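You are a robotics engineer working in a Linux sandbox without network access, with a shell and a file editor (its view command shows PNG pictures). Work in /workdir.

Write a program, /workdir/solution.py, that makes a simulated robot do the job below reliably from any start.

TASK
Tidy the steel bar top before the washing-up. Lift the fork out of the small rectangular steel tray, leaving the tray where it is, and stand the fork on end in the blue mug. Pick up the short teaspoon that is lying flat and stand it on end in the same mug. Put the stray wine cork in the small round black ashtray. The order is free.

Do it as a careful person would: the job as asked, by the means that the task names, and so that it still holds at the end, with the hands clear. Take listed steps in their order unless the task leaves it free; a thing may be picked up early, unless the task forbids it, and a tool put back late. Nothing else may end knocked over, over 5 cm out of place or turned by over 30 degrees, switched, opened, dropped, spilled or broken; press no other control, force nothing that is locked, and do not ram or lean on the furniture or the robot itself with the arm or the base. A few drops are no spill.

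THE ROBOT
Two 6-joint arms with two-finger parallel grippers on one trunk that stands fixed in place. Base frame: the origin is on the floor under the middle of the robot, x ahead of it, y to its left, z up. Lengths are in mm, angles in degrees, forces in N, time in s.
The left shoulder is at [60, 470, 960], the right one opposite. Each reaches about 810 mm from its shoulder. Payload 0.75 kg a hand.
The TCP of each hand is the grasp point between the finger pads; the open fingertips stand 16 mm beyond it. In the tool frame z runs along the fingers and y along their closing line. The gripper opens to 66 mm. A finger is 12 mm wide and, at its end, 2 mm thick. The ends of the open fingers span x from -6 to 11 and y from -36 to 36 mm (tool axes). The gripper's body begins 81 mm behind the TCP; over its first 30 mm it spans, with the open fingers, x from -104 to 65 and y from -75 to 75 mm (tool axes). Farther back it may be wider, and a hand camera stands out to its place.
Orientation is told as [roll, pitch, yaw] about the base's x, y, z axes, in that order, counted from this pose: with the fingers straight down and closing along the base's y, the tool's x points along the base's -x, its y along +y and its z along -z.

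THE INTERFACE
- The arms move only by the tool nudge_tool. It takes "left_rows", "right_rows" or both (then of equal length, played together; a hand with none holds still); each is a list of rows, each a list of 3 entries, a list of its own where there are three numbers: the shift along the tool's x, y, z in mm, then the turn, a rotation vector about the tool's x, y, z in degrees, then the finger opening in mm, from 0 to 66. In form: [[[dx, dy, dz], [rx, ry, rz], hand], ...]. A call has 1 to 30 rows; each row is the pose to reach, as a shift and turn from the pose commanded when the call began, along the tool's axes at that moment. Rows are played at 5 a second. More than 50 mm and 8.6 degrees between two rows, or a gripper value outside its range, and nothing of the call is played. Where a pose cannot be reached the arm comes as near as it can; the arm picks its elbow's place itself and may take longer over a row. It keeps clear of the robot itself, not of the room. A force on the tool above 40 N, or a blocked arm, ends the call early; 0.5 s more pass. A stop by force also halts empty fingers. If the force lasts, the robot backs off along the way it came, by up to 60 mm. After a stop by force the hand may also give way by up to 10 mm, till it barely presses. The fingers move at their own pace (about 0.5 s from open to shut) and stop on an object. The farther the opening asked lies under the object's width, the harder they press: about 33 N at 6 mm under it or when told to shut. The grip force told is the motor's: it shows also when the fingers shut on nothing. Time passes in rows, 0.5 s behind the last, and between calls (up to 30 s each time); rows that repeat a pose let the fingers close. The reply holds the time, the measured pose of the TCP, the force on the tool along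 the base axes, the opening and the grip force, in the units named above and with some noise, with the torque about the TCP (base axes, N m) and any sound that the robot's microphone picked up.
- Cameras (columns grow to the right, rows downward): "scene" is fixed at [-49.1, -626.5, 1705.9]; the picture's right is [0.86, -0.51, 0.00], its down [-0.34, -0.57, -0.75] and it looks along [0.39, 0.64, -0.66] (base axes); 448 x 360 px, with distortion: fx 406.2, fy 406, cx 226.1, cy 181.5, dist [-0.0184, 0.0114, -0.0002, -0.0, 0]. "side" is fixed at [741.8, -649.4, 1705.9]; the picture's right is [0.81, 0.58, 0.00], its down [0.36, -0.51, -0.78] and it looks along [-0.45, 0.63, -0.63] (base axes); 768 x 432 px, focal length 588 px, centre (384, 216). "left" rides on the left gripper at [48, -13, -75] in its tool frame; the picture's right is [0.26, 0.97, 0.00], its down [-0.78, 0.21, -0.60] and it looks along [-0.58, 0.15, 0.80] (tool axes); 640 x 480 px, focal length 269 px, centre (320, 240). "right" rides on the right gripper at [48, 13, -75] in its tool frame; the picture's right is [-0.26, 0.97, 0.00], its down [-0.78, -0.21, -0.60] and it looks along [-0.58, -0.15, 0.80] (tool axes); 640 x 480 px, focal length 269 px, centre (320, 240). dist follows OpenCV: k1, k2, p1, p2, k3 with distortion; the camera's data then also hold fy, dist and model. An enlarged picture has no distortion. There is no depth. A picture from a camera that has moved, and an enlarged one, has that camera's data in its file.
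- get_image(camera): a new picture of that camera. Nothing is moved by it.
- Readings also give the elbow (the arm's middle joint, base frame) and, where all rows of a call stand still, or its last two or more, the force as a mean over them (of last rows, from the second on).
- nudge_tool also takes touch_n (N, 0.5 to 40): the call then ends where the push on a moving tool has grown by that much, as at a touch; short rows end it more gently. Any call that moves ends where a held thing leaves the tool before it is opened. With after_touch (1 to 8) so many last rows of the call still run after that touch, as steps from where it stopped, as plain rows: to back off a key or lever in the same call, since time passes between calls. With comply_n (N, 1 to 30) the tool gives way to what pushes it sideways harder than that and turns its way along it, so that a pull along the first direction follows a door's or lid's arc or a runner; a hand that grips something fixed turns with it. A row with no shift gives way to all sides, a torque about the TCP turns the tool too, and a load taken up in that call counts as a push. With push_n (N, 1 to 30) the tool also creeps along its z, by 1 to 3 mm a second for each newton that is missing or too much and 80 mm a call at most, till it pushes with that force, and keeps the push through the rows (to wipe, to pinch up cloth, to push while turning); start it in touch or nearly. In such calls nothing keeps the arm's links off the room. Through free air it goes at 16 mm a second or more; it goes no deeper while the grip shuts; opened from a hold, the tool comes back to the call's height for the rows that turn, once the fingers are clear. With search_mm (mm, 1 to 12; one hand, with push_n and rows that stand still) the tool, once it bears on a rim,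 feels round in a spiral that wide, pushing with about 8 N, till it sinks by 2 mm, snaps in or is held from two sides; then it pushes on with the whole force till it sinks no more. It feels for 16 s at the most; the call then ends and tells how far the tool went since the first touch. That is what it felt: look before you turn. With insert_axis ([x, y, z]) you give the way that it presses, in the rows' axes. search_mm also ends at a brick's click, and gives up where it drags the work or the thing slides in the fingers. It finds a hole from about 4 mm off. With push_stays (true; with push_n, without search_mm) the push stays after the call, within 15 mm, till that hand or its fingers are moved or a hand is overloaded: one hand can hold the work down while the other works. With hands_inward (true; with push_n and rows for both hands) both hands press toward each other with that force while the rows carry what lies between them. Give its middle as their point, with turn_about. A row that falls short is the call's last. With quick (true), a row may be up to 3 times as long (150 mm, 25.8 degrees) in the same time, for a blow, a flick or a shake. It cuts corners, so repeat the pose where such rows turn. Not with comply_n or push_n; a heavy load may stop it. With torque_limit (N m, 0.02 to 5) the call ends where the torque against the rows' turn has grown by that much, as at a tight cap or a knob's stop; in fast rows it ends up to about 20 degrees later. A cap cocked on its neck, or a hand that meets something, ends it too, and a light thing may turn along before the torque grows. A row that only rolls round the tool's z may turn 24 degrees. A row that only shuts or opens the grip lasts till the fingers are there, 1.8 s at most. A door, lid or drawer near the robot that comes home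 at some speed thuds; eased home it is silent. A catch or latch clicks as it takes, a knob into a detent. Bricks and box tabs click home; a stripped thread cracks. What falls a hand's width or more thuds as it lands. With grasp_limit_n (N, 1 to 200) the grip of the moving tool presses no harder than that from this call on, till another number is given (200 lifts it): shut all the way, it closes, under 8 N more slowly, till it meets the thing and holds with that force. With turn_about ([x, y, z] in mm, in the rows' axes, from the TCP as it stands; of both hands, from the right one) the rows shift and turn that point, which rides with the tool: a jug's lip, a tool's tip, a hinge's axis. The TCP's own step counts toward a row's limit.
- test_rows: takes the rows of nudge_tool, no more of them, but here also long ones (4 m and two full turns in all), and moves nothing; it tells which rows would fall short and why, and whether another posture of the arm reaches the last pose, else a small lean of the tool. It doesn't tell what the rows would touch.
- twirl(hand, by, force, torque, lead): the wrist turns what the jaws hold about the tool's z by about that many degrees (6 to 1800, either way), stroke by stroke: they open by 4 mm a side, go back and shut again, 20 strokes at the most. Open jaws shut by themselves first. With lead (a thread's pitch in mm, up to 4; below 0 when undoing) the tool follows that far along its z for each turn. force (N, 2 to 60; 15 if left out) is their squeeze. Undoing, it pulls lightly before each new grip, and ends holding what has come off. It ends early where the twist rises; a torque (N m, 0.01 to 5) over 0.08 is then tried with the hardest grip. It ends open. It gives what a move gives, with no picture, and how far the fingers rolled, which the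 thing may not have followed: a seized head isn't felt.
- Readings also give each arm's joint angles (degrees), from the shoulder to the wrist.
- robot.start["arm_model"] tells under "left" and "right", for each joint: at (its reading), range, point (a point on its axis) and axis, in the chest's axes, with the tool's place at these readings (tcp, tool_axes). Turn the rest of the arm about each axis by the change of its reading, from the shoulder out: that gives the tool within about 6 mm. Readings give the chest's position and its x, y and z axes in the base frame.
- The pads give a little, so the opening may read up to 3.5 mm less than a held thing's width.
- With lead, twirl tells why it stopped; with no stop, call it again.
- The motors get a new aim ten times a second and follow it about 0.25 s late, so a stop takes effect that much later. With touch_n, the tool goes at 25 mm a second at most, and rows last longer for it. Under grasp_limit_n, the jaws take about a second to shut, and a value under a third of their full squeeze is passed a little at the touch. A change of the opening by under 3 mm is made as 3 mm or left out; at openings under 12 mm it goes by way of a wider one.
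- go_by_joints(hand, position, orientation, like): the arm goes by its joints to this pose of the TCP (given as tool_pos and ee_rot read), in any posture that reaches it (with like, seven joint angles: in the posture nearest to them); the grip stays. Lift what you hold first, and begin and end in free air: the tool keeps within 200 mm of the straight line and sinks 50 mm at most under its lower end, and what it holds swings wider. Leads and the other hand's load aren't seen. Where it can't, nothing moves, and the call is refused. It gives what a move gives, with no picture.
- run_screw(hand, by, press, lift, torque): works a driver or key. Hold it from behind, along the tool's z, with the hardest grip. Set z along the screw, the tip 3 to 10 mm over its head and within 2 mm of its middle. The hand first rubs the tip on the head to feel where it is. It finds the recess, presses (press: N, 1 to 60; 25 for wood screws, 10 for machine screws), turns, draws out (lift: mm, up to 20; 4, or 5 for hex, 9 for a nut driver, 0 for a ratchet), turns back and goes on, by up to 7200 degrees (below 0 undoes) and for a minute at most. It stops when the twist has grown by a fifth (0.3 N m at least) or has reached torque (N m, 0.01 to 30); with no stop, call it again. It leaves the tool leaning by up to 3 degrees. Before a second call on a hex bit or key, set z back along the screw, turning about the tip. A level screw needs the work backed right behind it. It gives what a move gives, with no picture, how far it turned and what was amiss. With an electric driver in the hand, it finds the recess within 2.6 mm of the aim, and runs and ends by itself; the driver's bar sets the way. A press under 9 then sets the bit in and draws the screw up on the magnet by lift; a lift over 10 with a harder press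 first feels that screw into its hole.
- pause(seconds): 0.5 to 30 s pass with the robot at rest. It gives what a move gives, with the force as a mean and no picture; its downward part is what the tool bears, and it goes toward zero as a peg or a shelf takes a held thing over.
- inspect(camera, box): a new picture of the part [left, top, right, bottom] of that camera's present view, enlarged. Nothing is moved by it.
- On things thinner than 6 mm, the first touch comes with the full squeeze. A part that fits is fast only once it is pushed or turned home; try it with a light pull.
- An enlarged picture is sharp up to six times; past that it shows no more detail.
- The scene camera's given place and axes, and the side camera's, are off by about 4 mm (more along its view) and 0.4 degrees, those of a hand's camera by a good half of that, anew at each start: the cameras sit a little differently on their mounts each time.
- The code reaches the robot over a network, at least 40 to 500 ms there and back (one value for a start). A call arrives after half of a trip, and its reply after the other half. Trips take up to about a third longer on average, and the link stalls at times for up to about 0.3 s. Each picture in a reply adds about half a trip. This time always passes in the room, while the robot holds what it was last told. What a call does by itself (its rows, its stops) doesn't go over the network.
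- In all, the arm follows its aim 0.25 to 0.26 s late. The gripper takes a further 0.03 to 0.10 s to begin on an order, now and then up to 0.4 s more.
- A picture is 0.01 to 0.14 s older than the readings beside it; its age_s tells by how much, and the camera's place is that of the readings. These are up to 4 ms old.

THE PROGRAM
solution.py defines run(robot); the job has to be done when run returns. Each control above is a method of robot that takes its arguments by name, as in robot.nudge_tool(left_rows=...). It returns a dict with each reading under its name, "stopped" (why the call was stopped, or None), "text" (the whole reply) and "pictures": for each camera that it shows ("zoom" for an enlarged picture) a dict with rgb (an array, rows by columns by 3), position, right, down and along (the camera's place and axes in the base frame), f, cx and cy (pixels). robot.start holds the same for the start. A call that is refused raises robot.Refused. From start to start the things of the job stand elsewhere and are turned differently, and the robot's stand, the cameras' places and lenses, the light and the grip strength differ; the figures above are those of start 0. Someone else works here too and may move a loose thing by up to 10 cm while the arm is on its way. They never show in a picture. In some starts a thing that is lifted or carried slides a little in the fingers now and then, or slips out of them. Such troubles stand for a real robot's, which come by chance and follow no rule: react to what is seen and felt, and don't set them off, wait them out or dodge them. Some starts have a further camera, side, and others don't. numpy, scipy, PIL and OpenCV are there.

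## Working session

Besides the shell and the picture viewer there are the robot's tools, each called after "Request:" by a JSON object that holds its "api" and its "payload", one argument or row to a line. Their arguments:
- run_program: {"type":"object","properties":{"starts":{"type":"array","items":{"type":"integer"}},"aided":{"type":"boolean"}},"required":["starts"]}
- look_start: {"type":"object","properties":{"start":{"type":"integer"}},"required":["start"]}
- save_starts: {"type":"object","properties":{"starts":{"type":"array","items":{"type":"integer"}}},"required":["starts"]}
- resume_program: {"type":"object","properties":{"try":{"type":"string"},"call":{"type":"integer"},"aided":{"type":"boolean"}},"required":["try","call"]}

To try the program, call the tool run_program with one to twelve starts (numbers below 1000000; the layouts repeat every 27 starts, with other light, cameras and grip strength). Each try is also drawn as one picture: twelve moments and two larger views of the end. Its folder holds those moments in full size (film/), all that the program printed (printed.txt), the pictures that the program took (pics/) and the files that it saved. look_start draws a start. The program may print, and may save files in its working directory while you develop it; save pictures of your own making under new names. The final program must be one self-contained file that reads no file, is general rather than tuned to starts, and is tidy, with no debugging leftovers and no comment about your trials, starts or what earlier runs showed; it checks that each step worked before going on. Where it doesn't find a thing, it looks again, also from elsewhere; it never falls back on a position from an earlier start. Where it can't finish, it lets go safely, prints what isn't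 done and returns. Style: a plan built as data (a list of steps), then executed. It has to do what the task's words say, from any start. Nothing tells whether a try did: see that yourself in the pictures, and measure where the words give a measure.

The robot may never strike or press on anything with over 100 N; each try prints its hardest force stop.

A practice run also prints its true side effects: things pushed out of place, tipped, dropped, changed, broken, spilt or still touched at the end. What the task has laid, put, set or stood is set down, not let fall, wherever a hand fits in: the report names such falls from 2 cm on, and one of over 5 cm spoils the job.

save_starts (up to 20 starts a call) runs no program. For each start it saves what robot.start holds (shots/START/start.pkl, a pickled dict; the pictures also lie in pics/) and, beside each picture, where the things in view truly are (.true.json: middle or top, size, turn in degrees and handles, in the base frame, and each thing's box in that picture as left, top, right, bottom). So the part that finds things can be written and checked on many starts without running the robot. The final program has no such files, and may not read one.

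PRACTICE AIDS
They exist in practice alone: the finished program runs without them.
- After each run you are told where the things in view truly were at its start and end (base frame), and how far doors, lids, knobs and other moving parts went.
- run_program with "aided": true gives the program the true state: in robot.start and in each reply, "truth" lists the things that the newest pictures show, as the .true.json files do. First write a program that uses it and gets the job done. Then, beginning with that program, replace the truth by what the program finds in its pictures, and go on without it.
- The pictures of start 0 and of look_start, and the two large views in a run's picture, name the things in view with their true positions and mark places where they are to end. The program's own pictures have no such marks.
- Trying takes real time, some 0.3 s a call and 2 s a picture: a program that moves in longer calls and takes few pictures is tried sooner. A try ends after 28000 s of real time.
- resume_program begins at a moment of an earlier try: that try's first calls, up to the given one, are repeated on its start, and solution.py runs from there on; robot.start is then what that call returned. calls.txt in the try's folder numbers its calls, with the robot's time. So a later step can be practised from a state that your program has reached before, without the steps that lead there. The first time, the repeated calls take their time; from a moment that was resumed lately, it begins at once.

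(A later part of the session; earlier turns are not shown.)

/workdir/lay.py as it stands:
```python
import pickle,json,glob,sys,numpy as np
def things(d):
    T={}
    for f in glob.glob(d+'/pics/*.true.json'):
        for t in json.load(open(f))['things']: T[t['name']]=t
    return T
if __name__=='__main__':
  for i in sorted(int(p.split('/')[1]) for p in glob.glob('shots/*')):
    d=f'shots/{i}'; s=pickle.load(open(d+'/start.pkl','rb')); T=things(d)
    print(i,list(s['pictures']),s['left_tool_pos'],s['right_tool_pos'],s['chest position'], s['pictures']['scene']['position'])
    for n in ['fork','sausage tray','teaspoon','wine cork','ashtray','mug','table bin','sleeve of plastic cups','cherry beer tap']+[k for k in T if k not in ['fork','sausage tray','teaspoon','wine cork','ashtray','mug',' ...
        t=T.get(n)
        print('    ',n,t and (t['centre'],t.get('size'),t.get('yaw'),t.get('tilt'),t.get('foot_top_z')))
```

View /workdir/runs/026_start91/film.png

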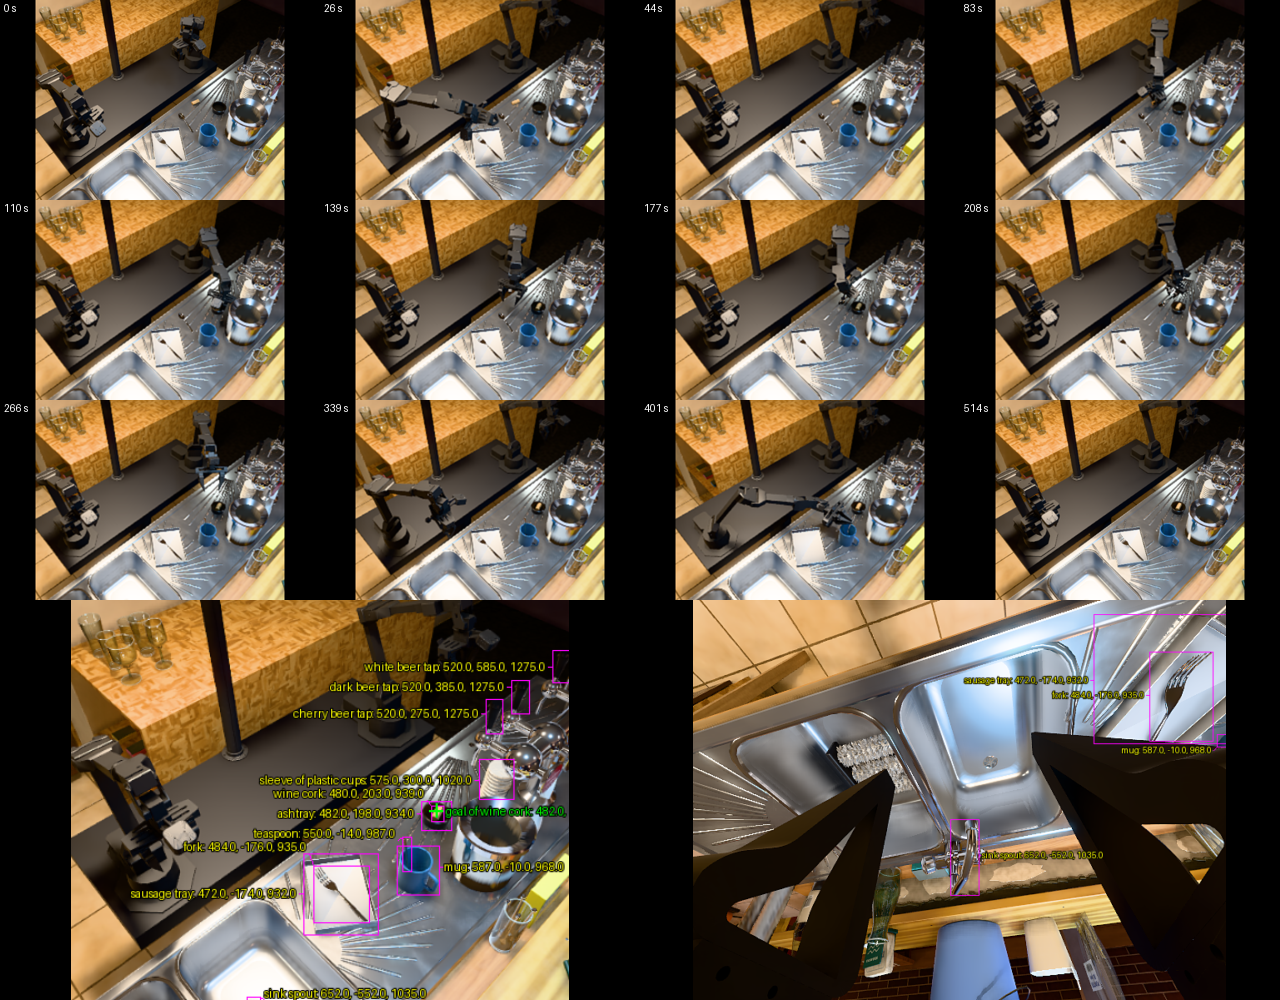

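```bash
cd /workdir && ls runs/026_start91/pics | tr '\n' ' ' ; ls runs/026_start91/film; cat build.sh; cat src/dev.py 2>/dev/null || cat dev.py; cat lib.py; cat show.py; ls
```

```text
000_left.json 000_left.png 000_right.json 000_right.png 000_scene.json 000_scene.png 000_side.json 000_side.png 001_zoom.json 001_zoom.png 002_zoom.json 002_zoom.png 003_zoom.json 003_zoom.png 004_zoom.json 004_zoom.png 006_left.json 006_left.png 007_right.json 007_right.png 008_zoom.json 008_zoom.png 009_zoom.json 009_zoom.png 010_zoom.json 010_zoom.png 012_zoom.json 012_zoom.png 016_right.json 016_right.png 019_right.json 019_right.png 023_left.json 023_left.png 026_left.json 026_left.png 029_zoom.json 029_zoom.png 030_zoom.json 030_zoom.png 031_zoom.json 031_zoom.png 032_zoom.json 032_zoom.png 035_left.json 035_left.png 036_zoom.json 036_zoom.png 037_zoom.json 037_zoom.png 040_left.json 040_left.png 041_zoom.json 041_zoom.png 042_zoom.json 042_zoom.png 055_left.json 055_left.png 056_zoom.json 056_zoom.png 057_zoom.json 057_zoom.png 068_left.json 068_left.png 069_zoom.json 069_zoom.png 070_zoom.json 070_zoom.png 077_left.json 077_left.png 078_zoom.json 078_zoom.png 079_zoom.json 079_zoom.png 083_left.json 083_left.png 084_zoom.json 084_zoom.png 085_zoom.json 085_zoom.png 089_left.json 089_left.png 090_zoom.json 090_zoom.png 091_zoom.json 091_zoom.png 120_left.json 120_left.png 121_zoom.json 121_zoom.png 122_zoom.json 122_zoom.png 124_left.json 124_left.png 125_zoom.json 125_zoom.png 126_zoom.json 126_zoom.png 139_left.json 139_left.png 140_zoom.json 140_zoom.png 141_zoom.json 141_zoom.png 150_left.json 150_left.png 151_zoom.json 151_zoom.png 152_zoom.json 152_zoom.png 158_left.json 158_left.png 159_zoom.json 159_zoom.png 160_zoom.json 160_zoom.png 164_left.json 164_left.png 165_zoom.json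 165_zoom.png 166_zoom.json 166_zoom.png 168_left.json 168_left.png 169_zoom.json 169_zoom.png 171_zoom.json 171_zoom.png 176_right.json 176_right.png 178_right.json 178_right.png 181_left.json 181_left.png 184_left.json 184_left.png 186_zoom.json 186_zoom.png 187_zoom.json 187_zoom.png 188_zoom.json 188_zoom.png 189_zoom.json 189_zoom.png 193_right.json 193_right.png 194_zoom.json 194_zoom.png 195_zoom.json 195_zoom.png 197_right.json 197_right.png 198_zoom.json 198_zoom.png 199_zoom.json 199_zoom.png 210_right.json 210_right.png 211_zoom.json 211_zoom.png 212_zoom.json 212_zoom.png 219_right.json 219_right.png 220_zoom.json 220_zoom.png 221_zoom.json 221_zoom.png 241_right.json 241_right.png 242_zoom.json 242_zoom.png 243_zoom.json 243_zoom.png 245_right.json 245_right.png 246_zoom.json 246_zoom.png 247_zoom.json 247_zoom.png 00_0s.png
01_26s.png
02_44s.png
03_83s.png
04_110s.png
05_139s.png
06_177s.png
07_208s.png
08_266s.png
09_339s.png
10_401s.png
11_514s.png
#!/bin/bash
# build.sh final | cheat | log | gather
cd /workdir; cat src/*.py > solution.py
if [ "$1" != final ]; then echo "CHEAT='$1'=='cheat'; GATHER='$1'=='gather'" >> solution.py; cat dev.py >> solution.py; fi
python -m py_compile solution.py


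# ======== development shim
import pickle as _pk, time as _time, traceback as _tb
_NM={'table bin':'bin','sleeve of plastic cups':'cups','mug':'mug','ashtray':'ashtray','sausage tray':'tray','wine cork':'cork','teaspoon':'teaspoon','fork':'fork'}
_L=dict(calls=[],views=[],events=[],detects=[]); _T={}; _S={}
def _truth(r):
    for t in r.get('truth') or []:
        if t['name'] in _NM: _T[_NM[t['name']]]=t
    return {_NM[t['name']]:t for t in r.get('truth') or [] if t['name'] in _NM}
class _Rob:
    def __init__(s,r): s.r=r; s.start=r.start; s.Refused=r.Refused; _truth(r.start)
    def __getattr__(s,n):
        def call(**k):
            r=getattr(s.r,n)(**k); td=_S.get('tidier')
            _L['calls'].append(dict(name=n,args=k,reply={a:b for a,b in r.items() if a not in('pictures','truth')},truth=_truth(r),phase=_S.get('phase'),steps=_S.pop('steps',None),
                state=td and td.calibration.state.copy(),load=td and {h:a.load and tuple(a.load) for h,a in td.arms.items()}))
            return r
        return call
def _wrap(cls,name,pre=None,post=None):
    f=getattr(cls,name)
    def g(self,*a,**k):
        if pre: pre(self,*a,**k)
        r=f(self,*a,**k)
        if post: post(self,r,*a,**k)
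        return r
    setattr(cls,name,g)
def _keep(self,v,camera,picture):
    arm=self.arms.get(camera)
    for e in _L['views']:
        if e['id'] is picture:
            e.update(pose=v.pose,fits=dict(self.calibration.fits)); _S.setdefault('vid',{})[id(v.rgb)]=e['n']; _S.setdefault('hold',[]).append(v.rgb); return
    if any(picture is p for p in self.whole.values()) and _L['calls']: return
    e=dict(id=picture,n=len(_L['views']),camera=camera,jpg=cv2.imencode('.jpg',v.rgb,[1,96])[1],lens=v.lens,pose=v.pose,prior=v.pose,arms=v.arms,told=told_pose(picture),joints=arm and arm.readings,gap=arm and arm.gap,
        load=arm and arm.load and tuple(arm.load),truth=dict(_T),phase=_S.get('phase'),call=len(_L['calls']),things=dict(self.things),fits=dict(self.calibration.fits))
    _L['views'].append(e); _S.setdefault('vid',{})[id(v.rgb)]=e['n']; _S.setdefault('hold',[]).append(v.rgb)
_wrap(Workplace,'view',post=_keep); _wrap(Workplace,'learn',post=_keep)
_wrap(Workplace,'__init__',post=lambda s,r,*a:_S.update(tidier=s))
_wrap(Arm,'send',pre=lambda s,m:_S.setdefault('steps',(s.hand,s.joints[None],s.joints,s.slack)))
_wrap(Arm,'play',pre=lambda s,steps,**k:_S.update(steps=(s.hand,np.array(steps),s.joints,s.slack)))
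for _n in ('survey','find_bar'):
    _wrap(Workplace,_n,pre=lambda s,*a,_n=_n:_S.update(phase=_n))
for _n in ('approach','take','bring','lower','release','confirm','recover'):
    _wrap(Courier,_n,pre=lambda s,*a,_n=_n:_S.update(phase=_n+' '+s.errand.piece))
_detect=detect
def detect(name,views,area,things,*a,**k):
    if CHEAT and name in _T:
        t=_T[name]; c=np.array(t['centre'])-_S['F']; p=resting_poses(name,np.array([[c[0],c[1],t['yaw']]]),things)[0]
        p=p@shift(-18) if name=='mug' else p
    else: p=_detect(name,views,area,things,*a,**k)
    _L['detects'].append(dict(name=name,views=[_S['vid'].get(id(v.rgb)) for v in views],area=area,things=things,result=p,truth=_T.get(name),phase=_S.get('phase'),call=len(_L['calls']),args=(a,k)))
    return p
_again=detect_again
def detect_again(name,views,pose,things):
    p=_again(name,views,pose,things)
    _L['detects'].append(dict(name=name,views=[_S['vid'].get(id(v.rgb)) for v in views],area=around(pose,12),things=things,result=p,truth=_T.get(name),phase=_S.get('phase'),call=len(_L['calls']),args=pose))
    return p
_inside=detect_inside
def detect_inside(name,views,vessel,poses,things):
    p=_inside(name,views,vessel,poses,things); E=Evidence(INSIDE[name],views,things,point=vessel[:3,3]+[0,0,INSIDE[name].level]); b=p if p is not None else vessel@poses[E.total(vessel@poses).argmax()]
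    print(name,'inside',round(float(E.score(b)),2))
    _L.setdefault('insides',[]).append(dict(name=name,views=[_S['vid'].get(id(v.rgb)) for v in views],vessel=vessel,things=things,result=p,truth=dict(_T),call=len(_L['calls'])))
    return p
_wrap(Courier,'choose',post=lambda s,r:_L['events'].append((len(_L['calls']),s.errand.piece,s.arm.hand,s.detour)))
_wrap(Courier,'take',post=lambda s,r:s.place.view(s.arm.hand,s.place.robot.get_image(camera=s.arm.hand)['pictures'][s.arm.hand]))
_attempt=attempt
def attempt(action):
    def loud():
        try: action()
        except Setback as e: raise Setback(f"[{len(_L['calls'])} {_S.get('phase')}] "+str(e)[:130])
    return _attempt(loud)
_run=run
def run(robot):
    r=_Rob(robot); t0=_time.process_time()
    if 'fork' in _T or 'tray' in _T: _L['F']=np.array(_T.get('fork',_T.get('tray'))['centre'])*[1,1,0]; _S['F']=_L['F']-[2,1.3,0]
    if CHEAT:
        Calibration.WITHIN_REACH=_S['F'][:2]+[6,-6]; Calibration.DOUBTS['bar']=(8,8)
    _L['start']={a:b for a,b in robot.start.items() if a not in('pictures',)}
    try: _run(r)
    except Exception: _tb.print_exc(limit=-4)
    finally:
        for e in _L['views']: del e['id']
        _pk.dump(_L,open('log.pkl','wb')); print('cpu',round(_time.process_time()-t0),'calls',len(_L['calls']))
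import glob,pickle,time,sys,os
os.environ.setdefault('OMP_NUM_THREADS','1'); os.environ.setdefault('OPENBLAS_NUM_THREADS','1')
exec(compile(''.join(open(f).read() for f in sorted(glob.glob('/workdir/src/*.py'))),'/workdir/all.py','exec'))
open('/workdir/all.py','w').write(''.join(open(f).read() for f in sorted(glob.glob('/workdir/src/*.py'))))
from mont import mont
from itertools import groupby
import lay
np.set_printoptions(suppress=True,linewidth=170,precision=1)
NM={'table bin':'bin','sleeve of plastic cups':'cups','mug':'mug','ashtray':'ashtray','sausage tray':'tray','wine cork':'cork','teaspoon':'teaspoon','fork':'fork'}
def truth_pose(t,F):
    c=np.array(t['centre'])-F; p=shift(c[0],c[1],t['foot_top_z'][0])@turn(Z,t['yaw'])
    return p@shift(-18) if t['name']=='mug' else p
def layout(i):
    T=lay.things(f'/workdir/shots/{i}'); F=np.array(T['fork']['centre'])*[1,1,0]
    th={NM[k]:truth_pose(t,F) for k,t in T.items() if k in NM}
    th.setdefault('bin',shift(195,335,920)); th.setdefault('tray',shift(0,0,920)@turn(Z,145)); return F,th
def own(h,q):
    s=-1 if h=='left' else 1
    return np.array([s*q[0],q[1],q[3],s*q[4],q[5],s*q[6]])
from lib import *
def load(d):
    return pickle.load(open(glob.glob(f'/workdir/runs/{d}')[0]+'/log.pkl','rb'))
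def img(e): return cv2.imdecode(e['jpg'],1)
def mkview(e):
    v=View(img(e),e['lens'],e['pose'],np.pad(np.ones(np.subtract(img(e).shape[:2],6),np.float32),3),e['arms'])
    return without_fingers(v,e['camera'],e['gap']) if e['camera'] in HANDS else v
if __name__=='__main__':
    L=load(sys.argv[1]); F=L.get('F',np.zeros(3))
    for i,c in enumerate(L['calls']):
        if len(sys.argv)>2 and not any(w in c['phase'] for w in sys.argv[2:]): continue
        if c['steps'] is None: print(i+1,c['phase'],c['name'],c['args']); continue
        h,steps,j0,sl=c['steps']; cal=Calibration(); cal.state=c['state']; r=c['reply']
        q=own(h,r[h+'_joint angles'])+cal.joint_errors(h); T=links(cal.shoulder(h),q)[1]; W=links(cal.shoulder(h),steps[-1])[1]
        n=c['phase'].split()[-1]; t=c['truth'].get(n)
        print(i+1,c['phase'][:10],h[0],len(steps),'tcp',T[:3,3],'err',(T-W)[:3,3],'F',np.round(r[h+'_contact_force']),'gap',r[h+'_finger_gap'],r['stopped'] or '',t and (np.array(t['centre'])-F,t['yaw'],t['tilt']) or '')
def rebuild(L,n):
    """the Workplace as it was after call n"""
    class R: pass
    R.start=dict(L['start'],pictures=pickle.load(open('/workdir/shots/0/start.pkl','rb'))['pictures'])
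    W=Workplace(R); c=L['calls'][n-1]; W.calibration.state=c['state'].copy(); W.calibration.fits=dict.fromkeys(W.calibration.fits,3)
    for k in L['calls'][:n]:
        if 'left_finger_gap' in k['reply']:
            for a in W.arms.values(): a.note(k['reply'])
    for h,a in W.arms.items(): a.load=c['load'][h]
    W.things=dict([v for v in L['views'] if v['call']<=n][-1]['things'])
    return W
__pycache__
all.py
ba.py
ba2.pkl
ba2.py
ba3.py
build.sh
data.py
dev.py
dry.py
exp1.py
exp2.py
fans.pkl
final_v1.py
final_v2.py
final_v3.py
final_v4.py
final_v5.py
fing.py
fits.pkl
geo.py
kin.py
lay.py
lib.py
loc.py
map1.npy
map1.py
map2.py
marks.pkl
mont.py
p1.py
p2.py
p3.py
patch1.py
pics
rank.pkl
runs
setfans.py
shots
show.py
solution.py
src
src_v1
src_v2
src_v3
src_v4
src_v5
src_v6
start0
sv.py
t1.py
t10.py
t11.py
t12.py
t13.py
t14.py
t15.py
t16.py
t17.py
t18.py
t19.py
t2.py
t20.py
t21.py
t22.py
t23.py
t24.py
t25.py
t26.py
t27.py
t28.py
t29.py
t3.py
t30.py
t31.py
t32.py
t33.py
t34.py
t35.py
t36.py
t37.py
t38.py
t39.py
t4.py
t40.py
t41.py
t42.py
t43.py
t44.py
t45.py
t46.py
t47.py
t48.py
t49.py
t5.py
t50.py
t51.py
t52.py
t53.py
t54.py
t55.py
t56.py
t57.py
t58.py
t59.py
t6.py
t7.py
t8.py
t9.py
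trk.pkl
tune.py
tune2.py
v
```

```bash
cd /workdir && cat mont.py && python - <<'E'
import cv2,numpy as np
d='runs/026_start91/pics/'
ns=['158_left','164_left','168_left','210_right','211_zoom','212_zoom','219_right','220_zoom','221_zoom','241_right','242_zoom','245_right']
ims=[]
for n in ns:
    im=cv2.imread(d+n+'.png'); im=cv2.resize(im,(480,360)); cv2.putText(im,n,(5,20),0,0.7,(0,255,255),2); ims.append(im)
cv2.imwrite('v/s91.png',np.vstack([np.hstack(ims[i:i+3]) for i in range(0,12,3)]))
E
```

```text
import cv2,numpy as np,sys
def mont(ims,cols,out,labels=None):
    h=max(i.shape[0] for i in ims); w=max(i.shape[1] for i in ims)
    rows=(len(ims)+cols-1)//cols
    M=np.zeros((rows*h,cols*w,3),np.uint8)
    for k,i in enumerate(ims):
        i=i.copy()
        if i.ndim==2: i=cv2.cvtColor(i,cv2.COLOR_GRAY2BGR)
        if labels: cv2.putText(i,str(labels[k]),(4,16),0,0.55,(0,255,0),2)
        M[k//cols*h:k//cols*h+i.shape[0],k%cols*w:k%cols*w+i.shape[1]]=i
    cv2.imwrite(out,M)
```

View /workdir/v/s91.png

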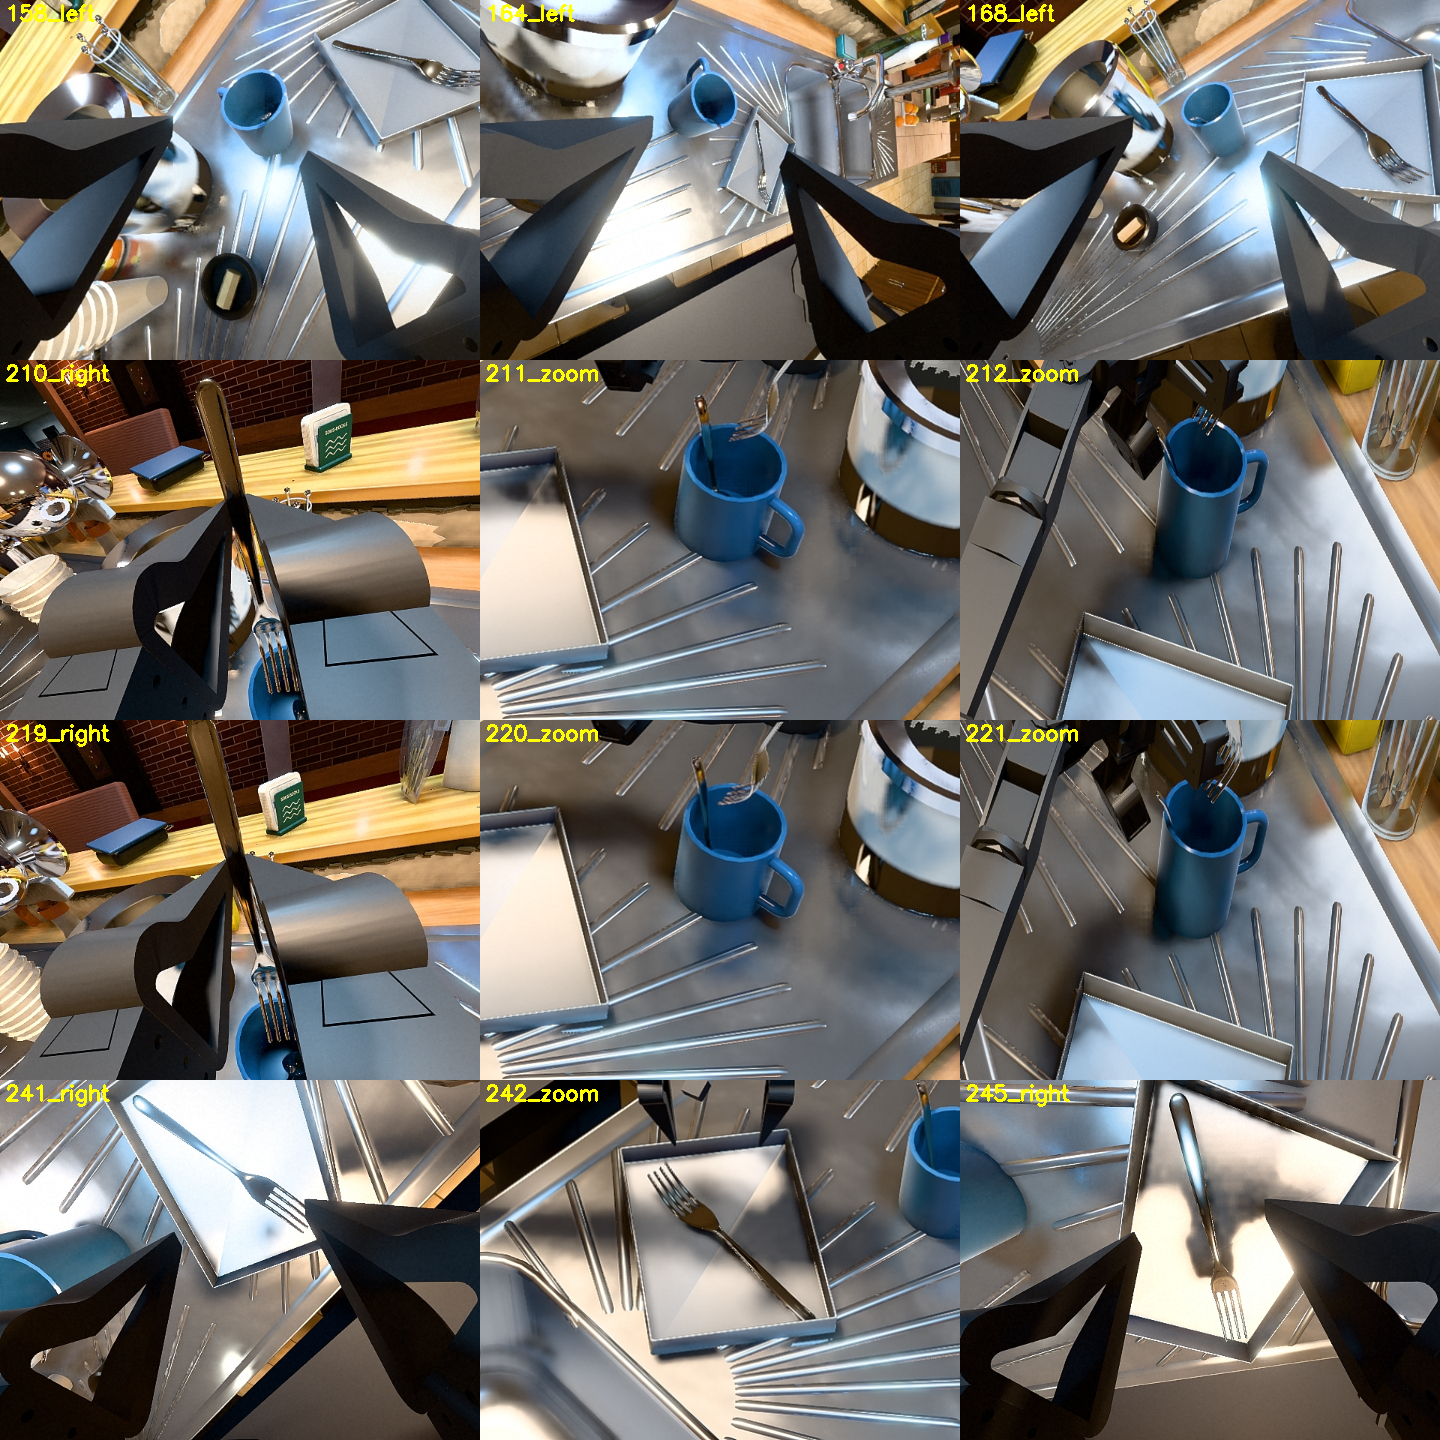

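```bash
cd /workdir && ./build.sh log && cat src/h_find.py
```

```text
# ---------------------------------------------------------------------------- finding things

# Tints, as weights for red, green and blue.
DARK, BROWN, WARM = (-0.33, -0.33, -0.33), (0.3, -0.3, -0.9), (1, 0, -1)
BLUE, STEELY = (-1, 0.3, 0.7), (0.6, -0.3, -0.9)
WIDELY, IN_PLACE = 1.35, 0.65     # a match has to be better in a wide area, and may be worse at a known place


def rings(*rows):
    """The lines of a round thing; each row is a radius, a height and the three weights."""
    return [(circle(radius, z), weight) for radius, z, *weight in rows]


def frames(step, *rows):
    """The lines of a rectangular thing; each row is a length, a width, a height and the three weights."""
    return [(straight(*side, step), weight) for length, width, z, *weight in rows for side in sides(length, width, z)]


def strips(name, *rows):
    """The lines along both sides of a piece; each row is from, to, half widths, margin and the three weights."""
    return [(SHAPES[name].line(start, end, 3, side * sign, margin), weight)
            for start, end, side, margin, *weight in rows for sign in (-1, 1)]


@dataclass
class Appearance:
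    lines: list
    tint: tuple       # in which the thing differs from what lies round it
    surround: float   # and how far round it that reaches
    level: float      # the height of its plainest parts
    turns: range      # the headings that look different
    enough: float     # the score from which a match is the thing


APPEARANCES = {
    "mug": Appearance(rings(
        (39, 95, .5, .4, .3), (35, 95, 1, .6, .7), (37, 94, .8, .6, .5), (37, 50, .2, .4, 0),
        (36, 3, .3, .4, .2), (22, 94, -.1, .6, -.1), (46, 95, -.3, -.7, 0),
    ), BLUE, 40, 95, range(1), 0.19),
    "ashtray": Appearance(rings(
        (39, 27, .8, 0, .4), (32, 27, .4, .7, .2), (35.5, 27, .3, .6, .2), (36, 4, .2, 1, -.1),
        (50, 18, .1, -.5, .1), (20, 18, -.1, .1, -.1),
    ), DARK, 25, 22, range(1), 0.23),
    "tray": Appearance(frames(
        8, (198, 148, 25, .8, -.1, .2), (194, 144, 3, .6, .3, .4), (198, 148, 13, .1, .6, 0),
        (160, 110, 4, -.1, -.4, -.2),
    ), DARK, 15, 25, range(0, 180, 3), 0.17),
    "cork": Appearance(frames(
        4, (40, 8, 21, .3, 1, -.3), (40, 19, 15, .8, .7, .4), (40, 19, 7, .3, .9, 0),
        (44, 22, 11, .3, 0, .1), (58, 34, 11, -.1, -.5, -.1),
    ), WARM, 20, 11, range(0, 180, 15), 0.18),
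    "fork": Appearance(strips(
        "fork", (-94, 18, .3, 0, -.1, .3, .1), (-94, 18, 1, 0, .4, .3, .3), (-94, 18, 1, 6, -.1, 0, -.2),
        (-114, -102, 1, 1, 0, -.3, -.3), (21, 48, .4, 0, -.6, .5, -.1), (18, 50, 1, 0, 1, .3, .6),
        (18, 50, 1, 6, 0, -.3, -.2), (51, 54, .4, 0, -.7, .2, .6), (57, 95, .35, 0, .1, .3, .2),
        (54, 95, .95, 0, .3, .3, .3), (54, 95, 1, 7, -.2, -.1, -.4),
    ), DARK, 12, 9, range(0, 360, 3), 0.15),
    "teaspoon": Appearance(strips(
        "teaspoon", (-67, 22, .3, 0, .1, .5, .1), (-67, 22, 1, 0, .7, .1, .2), (-67, 22, 1, 6, -.2, 0, 0),
        (-87, -75, 1, 1, -.6, -.6, -1), (33, 63, .25, 0, .1, .2, .2), (27, 67, .75, 0, .1, .6, .2),
        (25, 70, 1, 0, .6, .2, .4), (25, 70, 1, 7, .2, -.2, -.1), (77, 86, 1, 4, -.3, -.4, -.1),
    ), BROWN, 12, 8, range(0, 360, 4), 0.14),
}
# How the pieces look in their vessels, where the utensils show only their handles.
INSIDE = {
    "cork": replace(APPEARANCES["cork"], level=19, enough=0.15),
    "teaspoon": Appearance(strips(
        "teaspoon", (-67, -43, .3, 0, 0, .5, .2), (-67, -43, 1, 0, 1, 0, .3), (-67, -43, 1, 5, 0, -.4, -.2),
        (-40, -16, .3, 0, 0, 1, .2), (-40, -16, 1, 0, 1, 0, .3), (-40, -16, 1, 5, 0, -.8, -.2),
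    ), STEELY, 10, 105, range(1), 0.12),
    "fork": Appearance(strips(
        "fork", (-94, -49, .3, 0, 0, .5, .2), (-94, -49, 1, 0, 1, 0, .3), (-94, -49, 1, 5, 0, -.4, -.2),
        (-46, -4, .3, 0, 0, .5, .1), (-46, -4, 1, 0, .5, 0, .1), (-46, -4, 1, 5, 0, -.3, -.1),
    ), STEELY, 10, 125, range(1), 0.14),
}


class Evidence:
    """What some views show of one appearance, in an area of the top or else round a point in the air."""

    def __init__(self, appearance, views, things, area=((0, 0), (0, 0)), point=None):
        self.appearance, self.area, self.pattern = appearance, area, pattern_of(appearance.lines)
        reach = norm(self.pattern.points[:, :2], axis=1).max() + 20 + np.ptp(self.pattern.points[:, 2])
        planes = [shift(z=TOP + appearance.level) if point is None else plane_facing(view, point) for view in views]
        self.layers = [Layer(view, np.add(area, [-reach, reach]), plane, blockers_of(things),
                             appearance.tint, appearance.surround) for view, plane in zip(views, planes)]
        self.fields = [blur(layer.field, 0.8) for layer in self.layers]

    def total(self, poses):
        fits = sum(layer.match(field, self.pattern, poses) for layer, field in zip(self.layers, self.fields))
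        return fits / abs(self.pattern.weight).sum()

    def seen(self, pose):
        """In how many views the pattern is seen."""
        points, weights = transform(pose, self.pattern.points)[None], abs(self.pattern.weight).sum(1)
        return sum(look_up(layer.seen, layer.cells(points))[0] @ weights for layer in self.layers) / weights.sum()

    def score(self, pose):
        return self.total(pose[None])[0] / (self.seen(pose) + 0.25) ** 0.85

    def certainty(self, pose):
        """Like the score, but higher the more of the pattern is seen."""
        return self.total(pose[None])[0] / np.sqrt(self.seen(pose) + 0.25)

    def refine(self, name, place, things, stiffness=0.0):
        """The best resting pose near a place (x, y, heading), to which a spring of some stiffness ties it."""
        def fit(places):
            return self.total(resting_poses(name, places, things)) - stiffness * ((places - place) ** 2).sum(1)

        return resting_poses(name, climb(fit, place, 9 * np.eye(3), 8, 60)[1][None], things)[0]

    def rough_places(self, count):
        """The places (x, y, heading) where the pattern fits all the layers together best."""
        pattern = self.pattern[abs(self.pattern.points[:, 2] - self.appearance.level) < 13]
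        field = sum(blur(layer.field, 1.3)[::2, ::2] for layer in self.layers)
        field /= np.sqrt(1 + blur(sum(layer.seen[::2, ::2] for layer in self.layers), 5))[..., None]
        spectrum, scores = rfft2(field, axes=(0, 1)), []
        for angle in self.appearance.turns:
            cells = np.round(transform(turn(Z, angle), pattern.points)[:, :2] / (2 * STEP)).astype(int)
            double = 2 * (np.arctan2(pattern.along[:, 1], pattern.along[:, 0]) + np.radians(angle))
            kernel, edge, rest = np.zeros_like(field), pattern.weight[:, 0], pattern.weight[:, 1:]
            np.add.at(kernel, tuple(cells.T), np.c_[edge * np.cos(double), edge * np.sin(double), rest])
            scores.append(irfft2((spectrum * rfft2(kernel, axes=(0, 1)).conj()).sum(-1), field.shape[:2]))
        places = self.layers[0].corner + 2 * STEP * np.moveaxis(np.indices(field.shape[:2]), 0, -1)
        within = ((places > np.min(self.area, 1)) & (places < np.max(self.area, 1))).all(-1)
        best, angles = np.max(scores, 0) * within, np.take(self.appearance.turns, np.argmax(scores, 0))
        peaks = np.flatnonzero(within & (best == cv2.dilate(best, np.ones((7, 7)))))
        peaks = peaks[np.argsort(-best.flat[peaks])[:count]]
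        return np.c_[places.reshape(-1, 2)[peaks], angles.flat[peaks]]


def around(pose, reach):
    return np.clip(pose[:2, 3, None] + [-reach, reach], *np.transpose(STEEL)[..., None])


def detect(name, views, area, things):
    """The pose of a thing whose middle lies in an area, or None if the views do not show it there."""
    evidence = Evidence(APPEARANCES[name], views, things, area)
    poses = [evidence.refine(name, place, things) for place in evidence.rough_places(5)]
    enough = evidence.appearance.enough * (WIDELY if np.ptp(area, axis=1).max() > 300 else 1)
    return max((pose for pose in poses if evidence.score(pose) > enough), key=evidence.certainty, default=None)


def detect_again(name, views, pose, things):
    """The pose of a thing that should still lie where it was seen, or None if it does not."""
    evidence = Evidence(APPEARANCES[name], views, things, around(pose, 12))
    pose = evidence.refine(name, np.r_[pose[:2, 3], heading(pose)], things, 0.001)
    return pose if evidence.score(pose) > IN_PLACE * evidence.appearance.enough else None


def detect_inside(name, views, vessel, poses, things):
    """The one of these poses in a vessel in which the views show a piece, or None."""
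    evidence = Evidence(INSIDE[name], views, things, point=vessel[:3, 3] + [0, 0, INSIDE[name].level])
    pose = vessel @ poses[evidence.total(vessel @ poses).argmax()]
    return pose if evidence.score(pose) > evidence.appearance.enough else None


def turned_to_handle(mug, views, things):
    """The mug's pose, turned to where the views show blue beside its body."""
    poses = mug @ turn(Z, np.arange(0, 360, 6))
    points = transform(poses, np.vstack([straight(start, end, 6) for start, end, _ in Mug.HANDLE[:2]]))
    body, votes = carry(mug, rod_balls(*Mug.BODY)), np.zeros(len(poses))
    for view in views:
        behind = np.insert(onto_plane(view.pose[:3, 3], points, TOP), 2, TOP, -1)
        seen = view.sees(behind, body) & view.sees(points, blockers_of(things))
        if seen.any():
            blue = view.sample(blur(np.log(np.float32(view.rgb) + 20) @ np.float32(BLUE), 1), points)
            votes += ((np.clip((blue - np.median(blue[seen])) / 0.3, 0, 1) - 0.25) * seen).sum(1)
    return poses[votes.argmax()]
```

Request:
{"api": "run_program", "payload": {
  "starts": [91],
  "aided": true
}}

```text
start 91: the program ran to its end; ended at 426 s after 210 calls; force stops 0; side effects: none; picture: runs/027_start91/film.png
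truly, at the start (base frame, mm): fork middle [470.0, -180.0, 935.0], turned 178.0 degrees; mug middle [587.0, -10.0, 968.0], turned 0.0 degrees; teaspoon middle [425.0, -3.0, 927.0], turned 166.0 degrees; wine cork middle [364.0, 140.0, 931.0], turned -104.0 degrees; ashtray middle [486.0, 199.0, 934.0], turned 70.0 degrees; cherry beer tap middle [520.0, 275.0, 1275.0], turned to -0.0 degrees (shut 0.0, open 50.0); dark beer tap middle [520.0, 385.0, 1275.0], turned to 0.0 degrees (shut 0.0, open 50.0); sink spout middle [652.0, -552.0, 1035.0], turned to -26.0 degrees (shut -42.0, open 42.0); sleeve of plastic cups middle [575.0, 300.0, 1020.0], turned 0.0 degrees; sausage tray middle [470.0, -180.0, 932.0], turned 145.0 degrees
truly, at the end (base frame, mm): fork middle [593.0, 2.0, 1008.0], turned -158.0 degrees; mug middle [587.0, -10.0, 968.0], turned 0.0 degrees; teaspoon middle [563.0, -3.0, 984.0], turned -73.0 degrees; wine cork middle [479.0, 203.0, 939.0], turned -94.0 degrees; ashtray middle [481.0, 200.0, 934.0], turned 70.0 degrees; dark beer tap middle [520.0, 385.0, 1275.0], turned to 0.0 degrees (shut 0.0, open 50.0); white beer tap middle [520.0, 585.0, 1275.0], turned to -0.0 degrees (shut 0.0, open 50.0); cherry beer tap middle [520.0, 275.0, 1275.0], turned to -0.0 degrees (shut 0.0, open 50.0); sleeve of plastic cups middle [575.0, 300.0, 1020.0], turned 0.0 degrees; sink spout middle [652.0, -552.0, 1035.0], turned to -26.0 degrees (shut -42.0, open 42.0); sausage tray middle [471.0, -177.0, 932.0], turned 145.0 degrees
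truly, parts that move: cherry beer tap turns from 0 (shut) to 50 (open) degrees: -0 at the start, -0 to -0 on the way, -0 at the end; dark beer tap turns from 0 (shut) to 50 (open) degrees: 0 at the start, 0 to 0 on the way, 0 at the end; sink spout turns from -42 (shut) to 42 (open) degrees: -26 at the start, -26 to -26 on the way, -26 at the end; white beer tap turns from 0 (shut) to 50 (open) degrees: -0 at the start, -0 to -0 on the way, -0 at the end; spray bottle trigger turns from 0 (shut) to 20 (open) degrees: -0 at the start, -0 to -0 on the way, -0 at the end; hot tap turns from 0 (shut) to 180 (open) degrees: 0 at the start, 0 to 0 on the way, 0 at the end
cork inside 0.32
teaspoon inside 0.1
teaspoon inside 0.08
teaspoon inside 0.08
fork inside 0.28
cpu 75 calls 210
```

```bash
cd /workdir && cat > solution.py <<'E'
import numpy as np, cv2
def run(robot):
    s=robot.start
    for k in ('right_tool_pos','right_ee_rot','right_contact_force','right_finger_gap','right_joint angles'): print(k,s[k])
    a=robot.inspect(camera='scene',box=[190,90,330,200])
    b=robot.inspect(camera='side',box=[400,150,600,300])
    c=robot.get_image(camera='right')
    for t in b['truth']:
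        if t['name'] in('fork','teaspoon','mug'): print(t['name'],t['centre'],t['yaw'],t.get('tilt'),t['foot_top_z'])
E
```

```text
(no output)
```

Request:
{"api": "resume_program", "payload": {
  "try": "026_start91",
  "call": 180,
  "aided": true
}}

```text
start 91: the program ran to its end; ended at 383 s after 3 calls; force stops 0; side effects: fork is still touched; picture: runs/028_start91/film.png
truly, at the start (base frame, mm): fork middle [470.0, -180.0, 935.0], turned 178.0 degrees; mug middle [587.0, -10.0, 968.0], turned 0.0 degrees; teaspoon middle [425.0, -3.0, 927.0], turned 166.0 degrees; wine cork middle [364.0, 140.0, 931.0], turned -104.0 degrees; ashtray middle [486.0, 199.0, 934.0], turned 70.0 degrees; cherry beer tap middle [520.0, 275.0, 1275.0], turned to -0.0 degrees (shut 0.0, open 50.0); dark beer tap middle [520.0, 385.0, 1275.0], turned to 0.0 degrees (shut 0.0, open 50.0); sink spout middle [652.0, -552.0, 1035.0], turned to -26.0 degrees (shut -42.0, open 42.0); sleeve of plastic cups middle [575.0, 300.0, 1020.0], turned 0.0 degrees; sausage tray middle [470.0, -180.0, 932.0], turned 145.0 degrees
truly, at the end (base frame, mm): fork middle [578.0, -6.0, 1063.0], turned -177.0 degrees; mug middle [587.0, -10.0, 968.0], turned 0.0 degrees; teaspoon middle [550.0, -14.0, 987.0], turned -15.0 degrees; wine cork middle [480.0, 203.0, 939.0], turned -73.0 degrees; ashtray middle [482.0, 198.0, 934.0], turned 70.0 degrees; table bin middle [665.0, 155.0, 1005.0], turned 0.0 degrees; long spoon middle [804.0, 17.0, 994.0], turned 0.0 degrees; dark beer tap middle [520.0, 385.0, 1275.0], turned to 0.0 degrees (shut 0.0, open 50.0); long spoon middle [816.0, 43.0, 994.0], turned 0.0 degrees; sausage tray middle [471.0, -178.0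, 932.0], turned 145.0 degrees; white beer tap middle [520.0, 585.0, 1275.0], turned to -0.0 degrees (shut 0.0, open 50.0); long spoon middle [830.0, 7.0, 994.0], turned 0.0 degrees; highball glass middle [823.0, 25.0, 978.0], turned -155.0 degrees; long spoon middle [842.0, 33.0, 994.0], turned 0.0 degrees; sleeve of plastic cups middle [575.0, 300.0, 1020.0], turned 0.0 degrees; cherry beer tap middle [520.0, 275.0, 1275.0], turned to -0.0 degrees (shut 0.0, open 50.0)
truly, parts that move: cherry beer tap turns from 0 (shut) to 50 (open) degrees: -0 at the start, -0 to -0 on the way, -0 at the end; dark beer tap turns from 0 (shut) to 50 (open) degrees: 0 at the start, 0 to 0 on the way, 0 at the end; sink spout turns from -42 (shut) to 42 (open) degrees: -26 at the start, -26 to -26 on the way, -26 at the end; white beer tap turns from 0 (shut) to 50 (open) degrees: -0 at the start, -0 to -0 on the way, -0 at the end; spray bottle trigger turns from 0 (shut) to 20 (open) degrees: -0 at the start, -0 to -0 on the way, -0 at the end; hot tap turns from 0 (shut) to 180 (open) degrees: 0 at the start, 0 to 0 on the way, 0 at the end
right_tool_pos [565.9, 9.0, 1105.1]
right_ee_rot [-161.5, 85.5, 40.6]
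right_contact_force [8.9, 7.3, 14.9]
right_finger_gap 8.8
right_joint angles [51.5, 36.5, 0.0, 68.2, -120.8, 34.8, -55.1]
fork [578.0, -6.0, 1063.0] -177.0 83 [964.0, 1161.0]
mug [587.0, -10.0, 968.0] 0.0 0 [920.0, 1015.0]
teaspoon [550.0, -14.0, 987.0] -15.0 122 [923.0, 1050.0]
```

```bash
cd /workdir && ls runs/028_start91/pics && python - <<'E'
import cv2,numpy as np,glob
fs=sorted(glob.glob('runs/028_start91/pics/*.png'))[-3:]
ims=[cv2.resize(cv2.imread(f),(640,480)) for f in fs]
cv2.imwrite('v/s91b.png',np.hstack(ims))
E
```

```text
217_zoom.json
217_zoom.png
218_zoom.json
218_zoom.png
219_right.json
219_right.png
```

View /workdir/v/s91b.png

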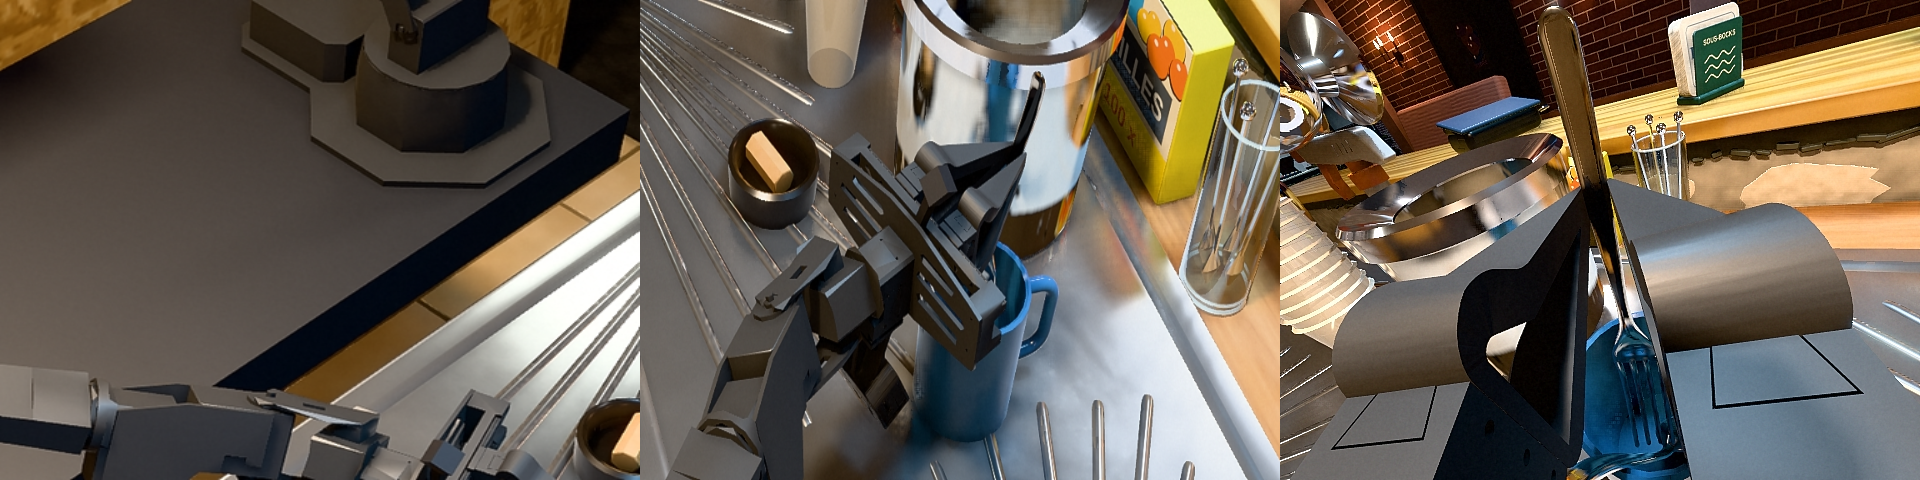

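```bash
cd /workdir && ls runs/*/log.pkl | cut -d/ -f2 | cut -d_ -f1 | uniq -c; cat t56.py; echo ------; cat t57.py; echo -----; cat dry.py
```

```text
      4 004
      1 005
      1 006
      8 008
      9 009
      2 010
      9 011
      6 012
     12 013
      8 014
      3 016
      2 018
      3 022
      1 027
from show import *
x,y,spin=grid(range(-18,19,3),range(-15,16,3),range(0,180,10))
P=turn(Z,spin)@shift(x,y)
poses=shift(z=-TOP)@resting_poses('cork',np.c_[P[:,:2,3],spin],{'ashtray':shift(z=TOP)})
print(len(poses),np.unique(np.round(poses[:,2,3])))
flat=poses[:,2,3]<9
for d in sorted(sum([glob.glob('/workdir/runs/'+g) for g in sys.argv[1:]],[])):
    try: L=pickle.load(open(d+'/log.pkl','rb'))
    except Exception: continue
    for e in L.get('insides',[]):
        if e['name']!='cork': continue
        views=[mkview(L['views'][n]) for n in e['views']]
        E=Evidence(INSIDE['cork'],views,e['things'],point=e['vessel'][:3,3]+[0,0,19])
        t=E.total(e['vessel']@poses); k=t.argmax()
        print(os.path.basename(d),len(views),'flat %.3f prop %.3f'%(t[flat].max(),t[~flat].max()),'z',poses[k,2,3],x[k],y[k],'true',e['truth']['cork']['centre'][2])
------
from show import *
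for d in sorted(sum([glob.glob('/workdir/runs/'+g) for g in sys.argv[1:]],[])):
    try: L=pickle.load(open(d+'/log.pkl','rb'))
    except Exception: continue
    C=L['calls']; last=None; out=[]
    for i,c in enumerate(C):
        if 'tray' in c['truth']:
            p=np.array(c['truth']['tray']['centre'][:2])
            if last is not None and norm(p-last)>1.1:
                kind=c['name'] if c['steps'] is None else f"{len(c['args'].get('right_rows',c['args'].get('left_rows')))}r g{c['args'].get('right_rows',c['args'].get('left_rows'))[-1][2]:.0f}"
                out.append(f"{i+1} {c['phase']} {kind} {p-last}")
            last=p
    g=[i for i,c in enumerate(C) if c['phase']=='take fork' and c['steps'] is not None and list(c['args'].values())[0][-1][2]==0 and len(list(c['args'].values())[0])==4]
    info=''
    if g:
        i=g[0]; h=C[i]['steps'][0]
        info='Fz '+' '.join(f"{C[k]['reply'][h+'_contact_force'][2]:.0f}/{C[k]['reply'][h+'_tool_pos'][2]:.1f}" for k in range(i-4,i+1) if C[k]['steps'] is not None)
    print(os.path.basename(d),info,'|',' ; '.join(out))
-----
"""kinematic dry run: dry.py FROM TO  (seed>=27 jitters the layout)"""
from show import *
from multiprocessing import Pool
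import io,contextlib,lib
cv2.setNumThreads(1); G=lib.__dict__
def one(seed):
    rng=np.random.default_rng(seed); i=seed%27; F,th=layout(i); F=F-[2,1.3,0]
    class R: pass
    R.start=pickle.load(open(f'shots/{i}/start.pkl','rb')); T={}
    th['mug']=shift(2,1.3)@th['mug']
    for k in SHAPES:
        p=np.r_[th[k][:2,3],heading(th[k])]+(rng.normal(size=3)*[2,2,1.5] if seed>=27 else 0); T[k]=resting_poses(k,p[None],T)[0]
    if seed>=54:
        k=['cork','teaspoon','teaspoon'][rng.integers(3)]
        for _ in range(200):
            a=rng.uniform(0,6.3); p=shift(*rng.uniform(50,100)*np.r_[np.cos(a),np.sin(a)])@T[k]; b=carry(p,SHAPES[k].balls())
            if (room_distance(b[:,:3],{n:q for n,q in T.items() if n!=k})-b[:,3]).min()>15 and (b[:,:2]>np.min(STEEL,1)+10).all(): T[k]=p; break
    st=dict(rows=0,minc=99,routes=0,ev=[]); off=rng.normal(size=2)*3*(seed>=27)
    def find_bar(s): s.calibration.state[:2]=F[:2]+off; s.calibration.fits['bar']=3; s.things['mug']=T['mug']; st['W']=s
    def play(s,steps): s.readings=np.array(steps[-1]); st['rows']+=len(steps); s.gap=s.gap if s.load else s.opening
    def grip(s,o): s.opening=o; s.gap=o or (20 if s.tool[2,3]>0 and st['piece']=='cork' else 7)
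    def touch(s,t,d): s.glide(t); s.glide(shift(z=-7 if not s.load else -12)@s.tool)
    def snap(s,arm): s.calibration.fits[arm.hand]+=1; return s.view(arm.hand,s.whole[arm.hand]).__class__(None,None,arm.tool@hand_camera(arm.hand),None,None)
    def spot(s,name,views,area): s.things[name]=T[name]; return True
    def inside(name,views,ves,poses,things):
        g=st['goal']; P=ves@poses
        if name=='cork': return g
        return P[(norm(P[:,:3,0]-(g[:3,0]*[3,3,1]+rng.normal(size=3)*.1),axis=1)).argmin()]
    Workplace.find_bar=find_bar; Arm.play=play; Arm.grip=grip; Arm.touch_down=touch; Workplace.snap=snap; Workplace.overview=lambda s:[]; Workplace.glance=lambda s,a,n:[s.snap(a)]; Workplace.spot=spot
    G['detect_again']=lambda n,v,p,t:p; G['detect_inside']=inside
    if not hasattr(Courier,'_t'): Courier._t,Courier._r,Space._route=Courier.take,Courier.release,Space.route
    def take(s): st['piece']=s.errand.piece; st['ev'].append(s.errand.piece[0]+s.arm.hand[0]+'*'*s.detour); s._t()
    def release(s): st['ev'].append('' if s.errand.piece=='cork' else '%d'%(90-np.degrees(np.arccos(s.goal[2,2])))); st['goal']=s.goal; T[s.errand.piece]=s.goal; s._r()
    def route(s,a,b):
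        j=s._route(a,b); c=s.clearance(j); st['routes']+=1; st['minc']=min(st['minc'],c.min()); st['flips']=st.get('flips',0)+(np.diff(np.sign(j[:,4]))!=0).sum()
        if s.load is not None: st['hi']=max(st.get('hi',0),transform(links(s.arm.shoulder,j)[1],s.load[:,:3])[...,2].mean(1).max()-TOP)
        return j
    Courier.take=take; Courier.release=release; Space.route=route
    out=io.StringIO(); t0=time.time()
    with contextlib.redirect_stdout(out): run(R)
    from collections import Counter
    return f"{seed} {' '.join(st['ev'])} rows {st['rows']} minc {st['minc']:.0f} hi {st.get('hi',0):.0f} flips {st.get('flips')} {time.time()-t0:.0f}s {dict(Counter(out.getvalue().splitlines())) or ''}"
if __name__=='__main__':
    for l in Pool(2).imap(one,range(int(sys.argv[1]),int(sys.argv[2]))): print(l,flush=True)
```

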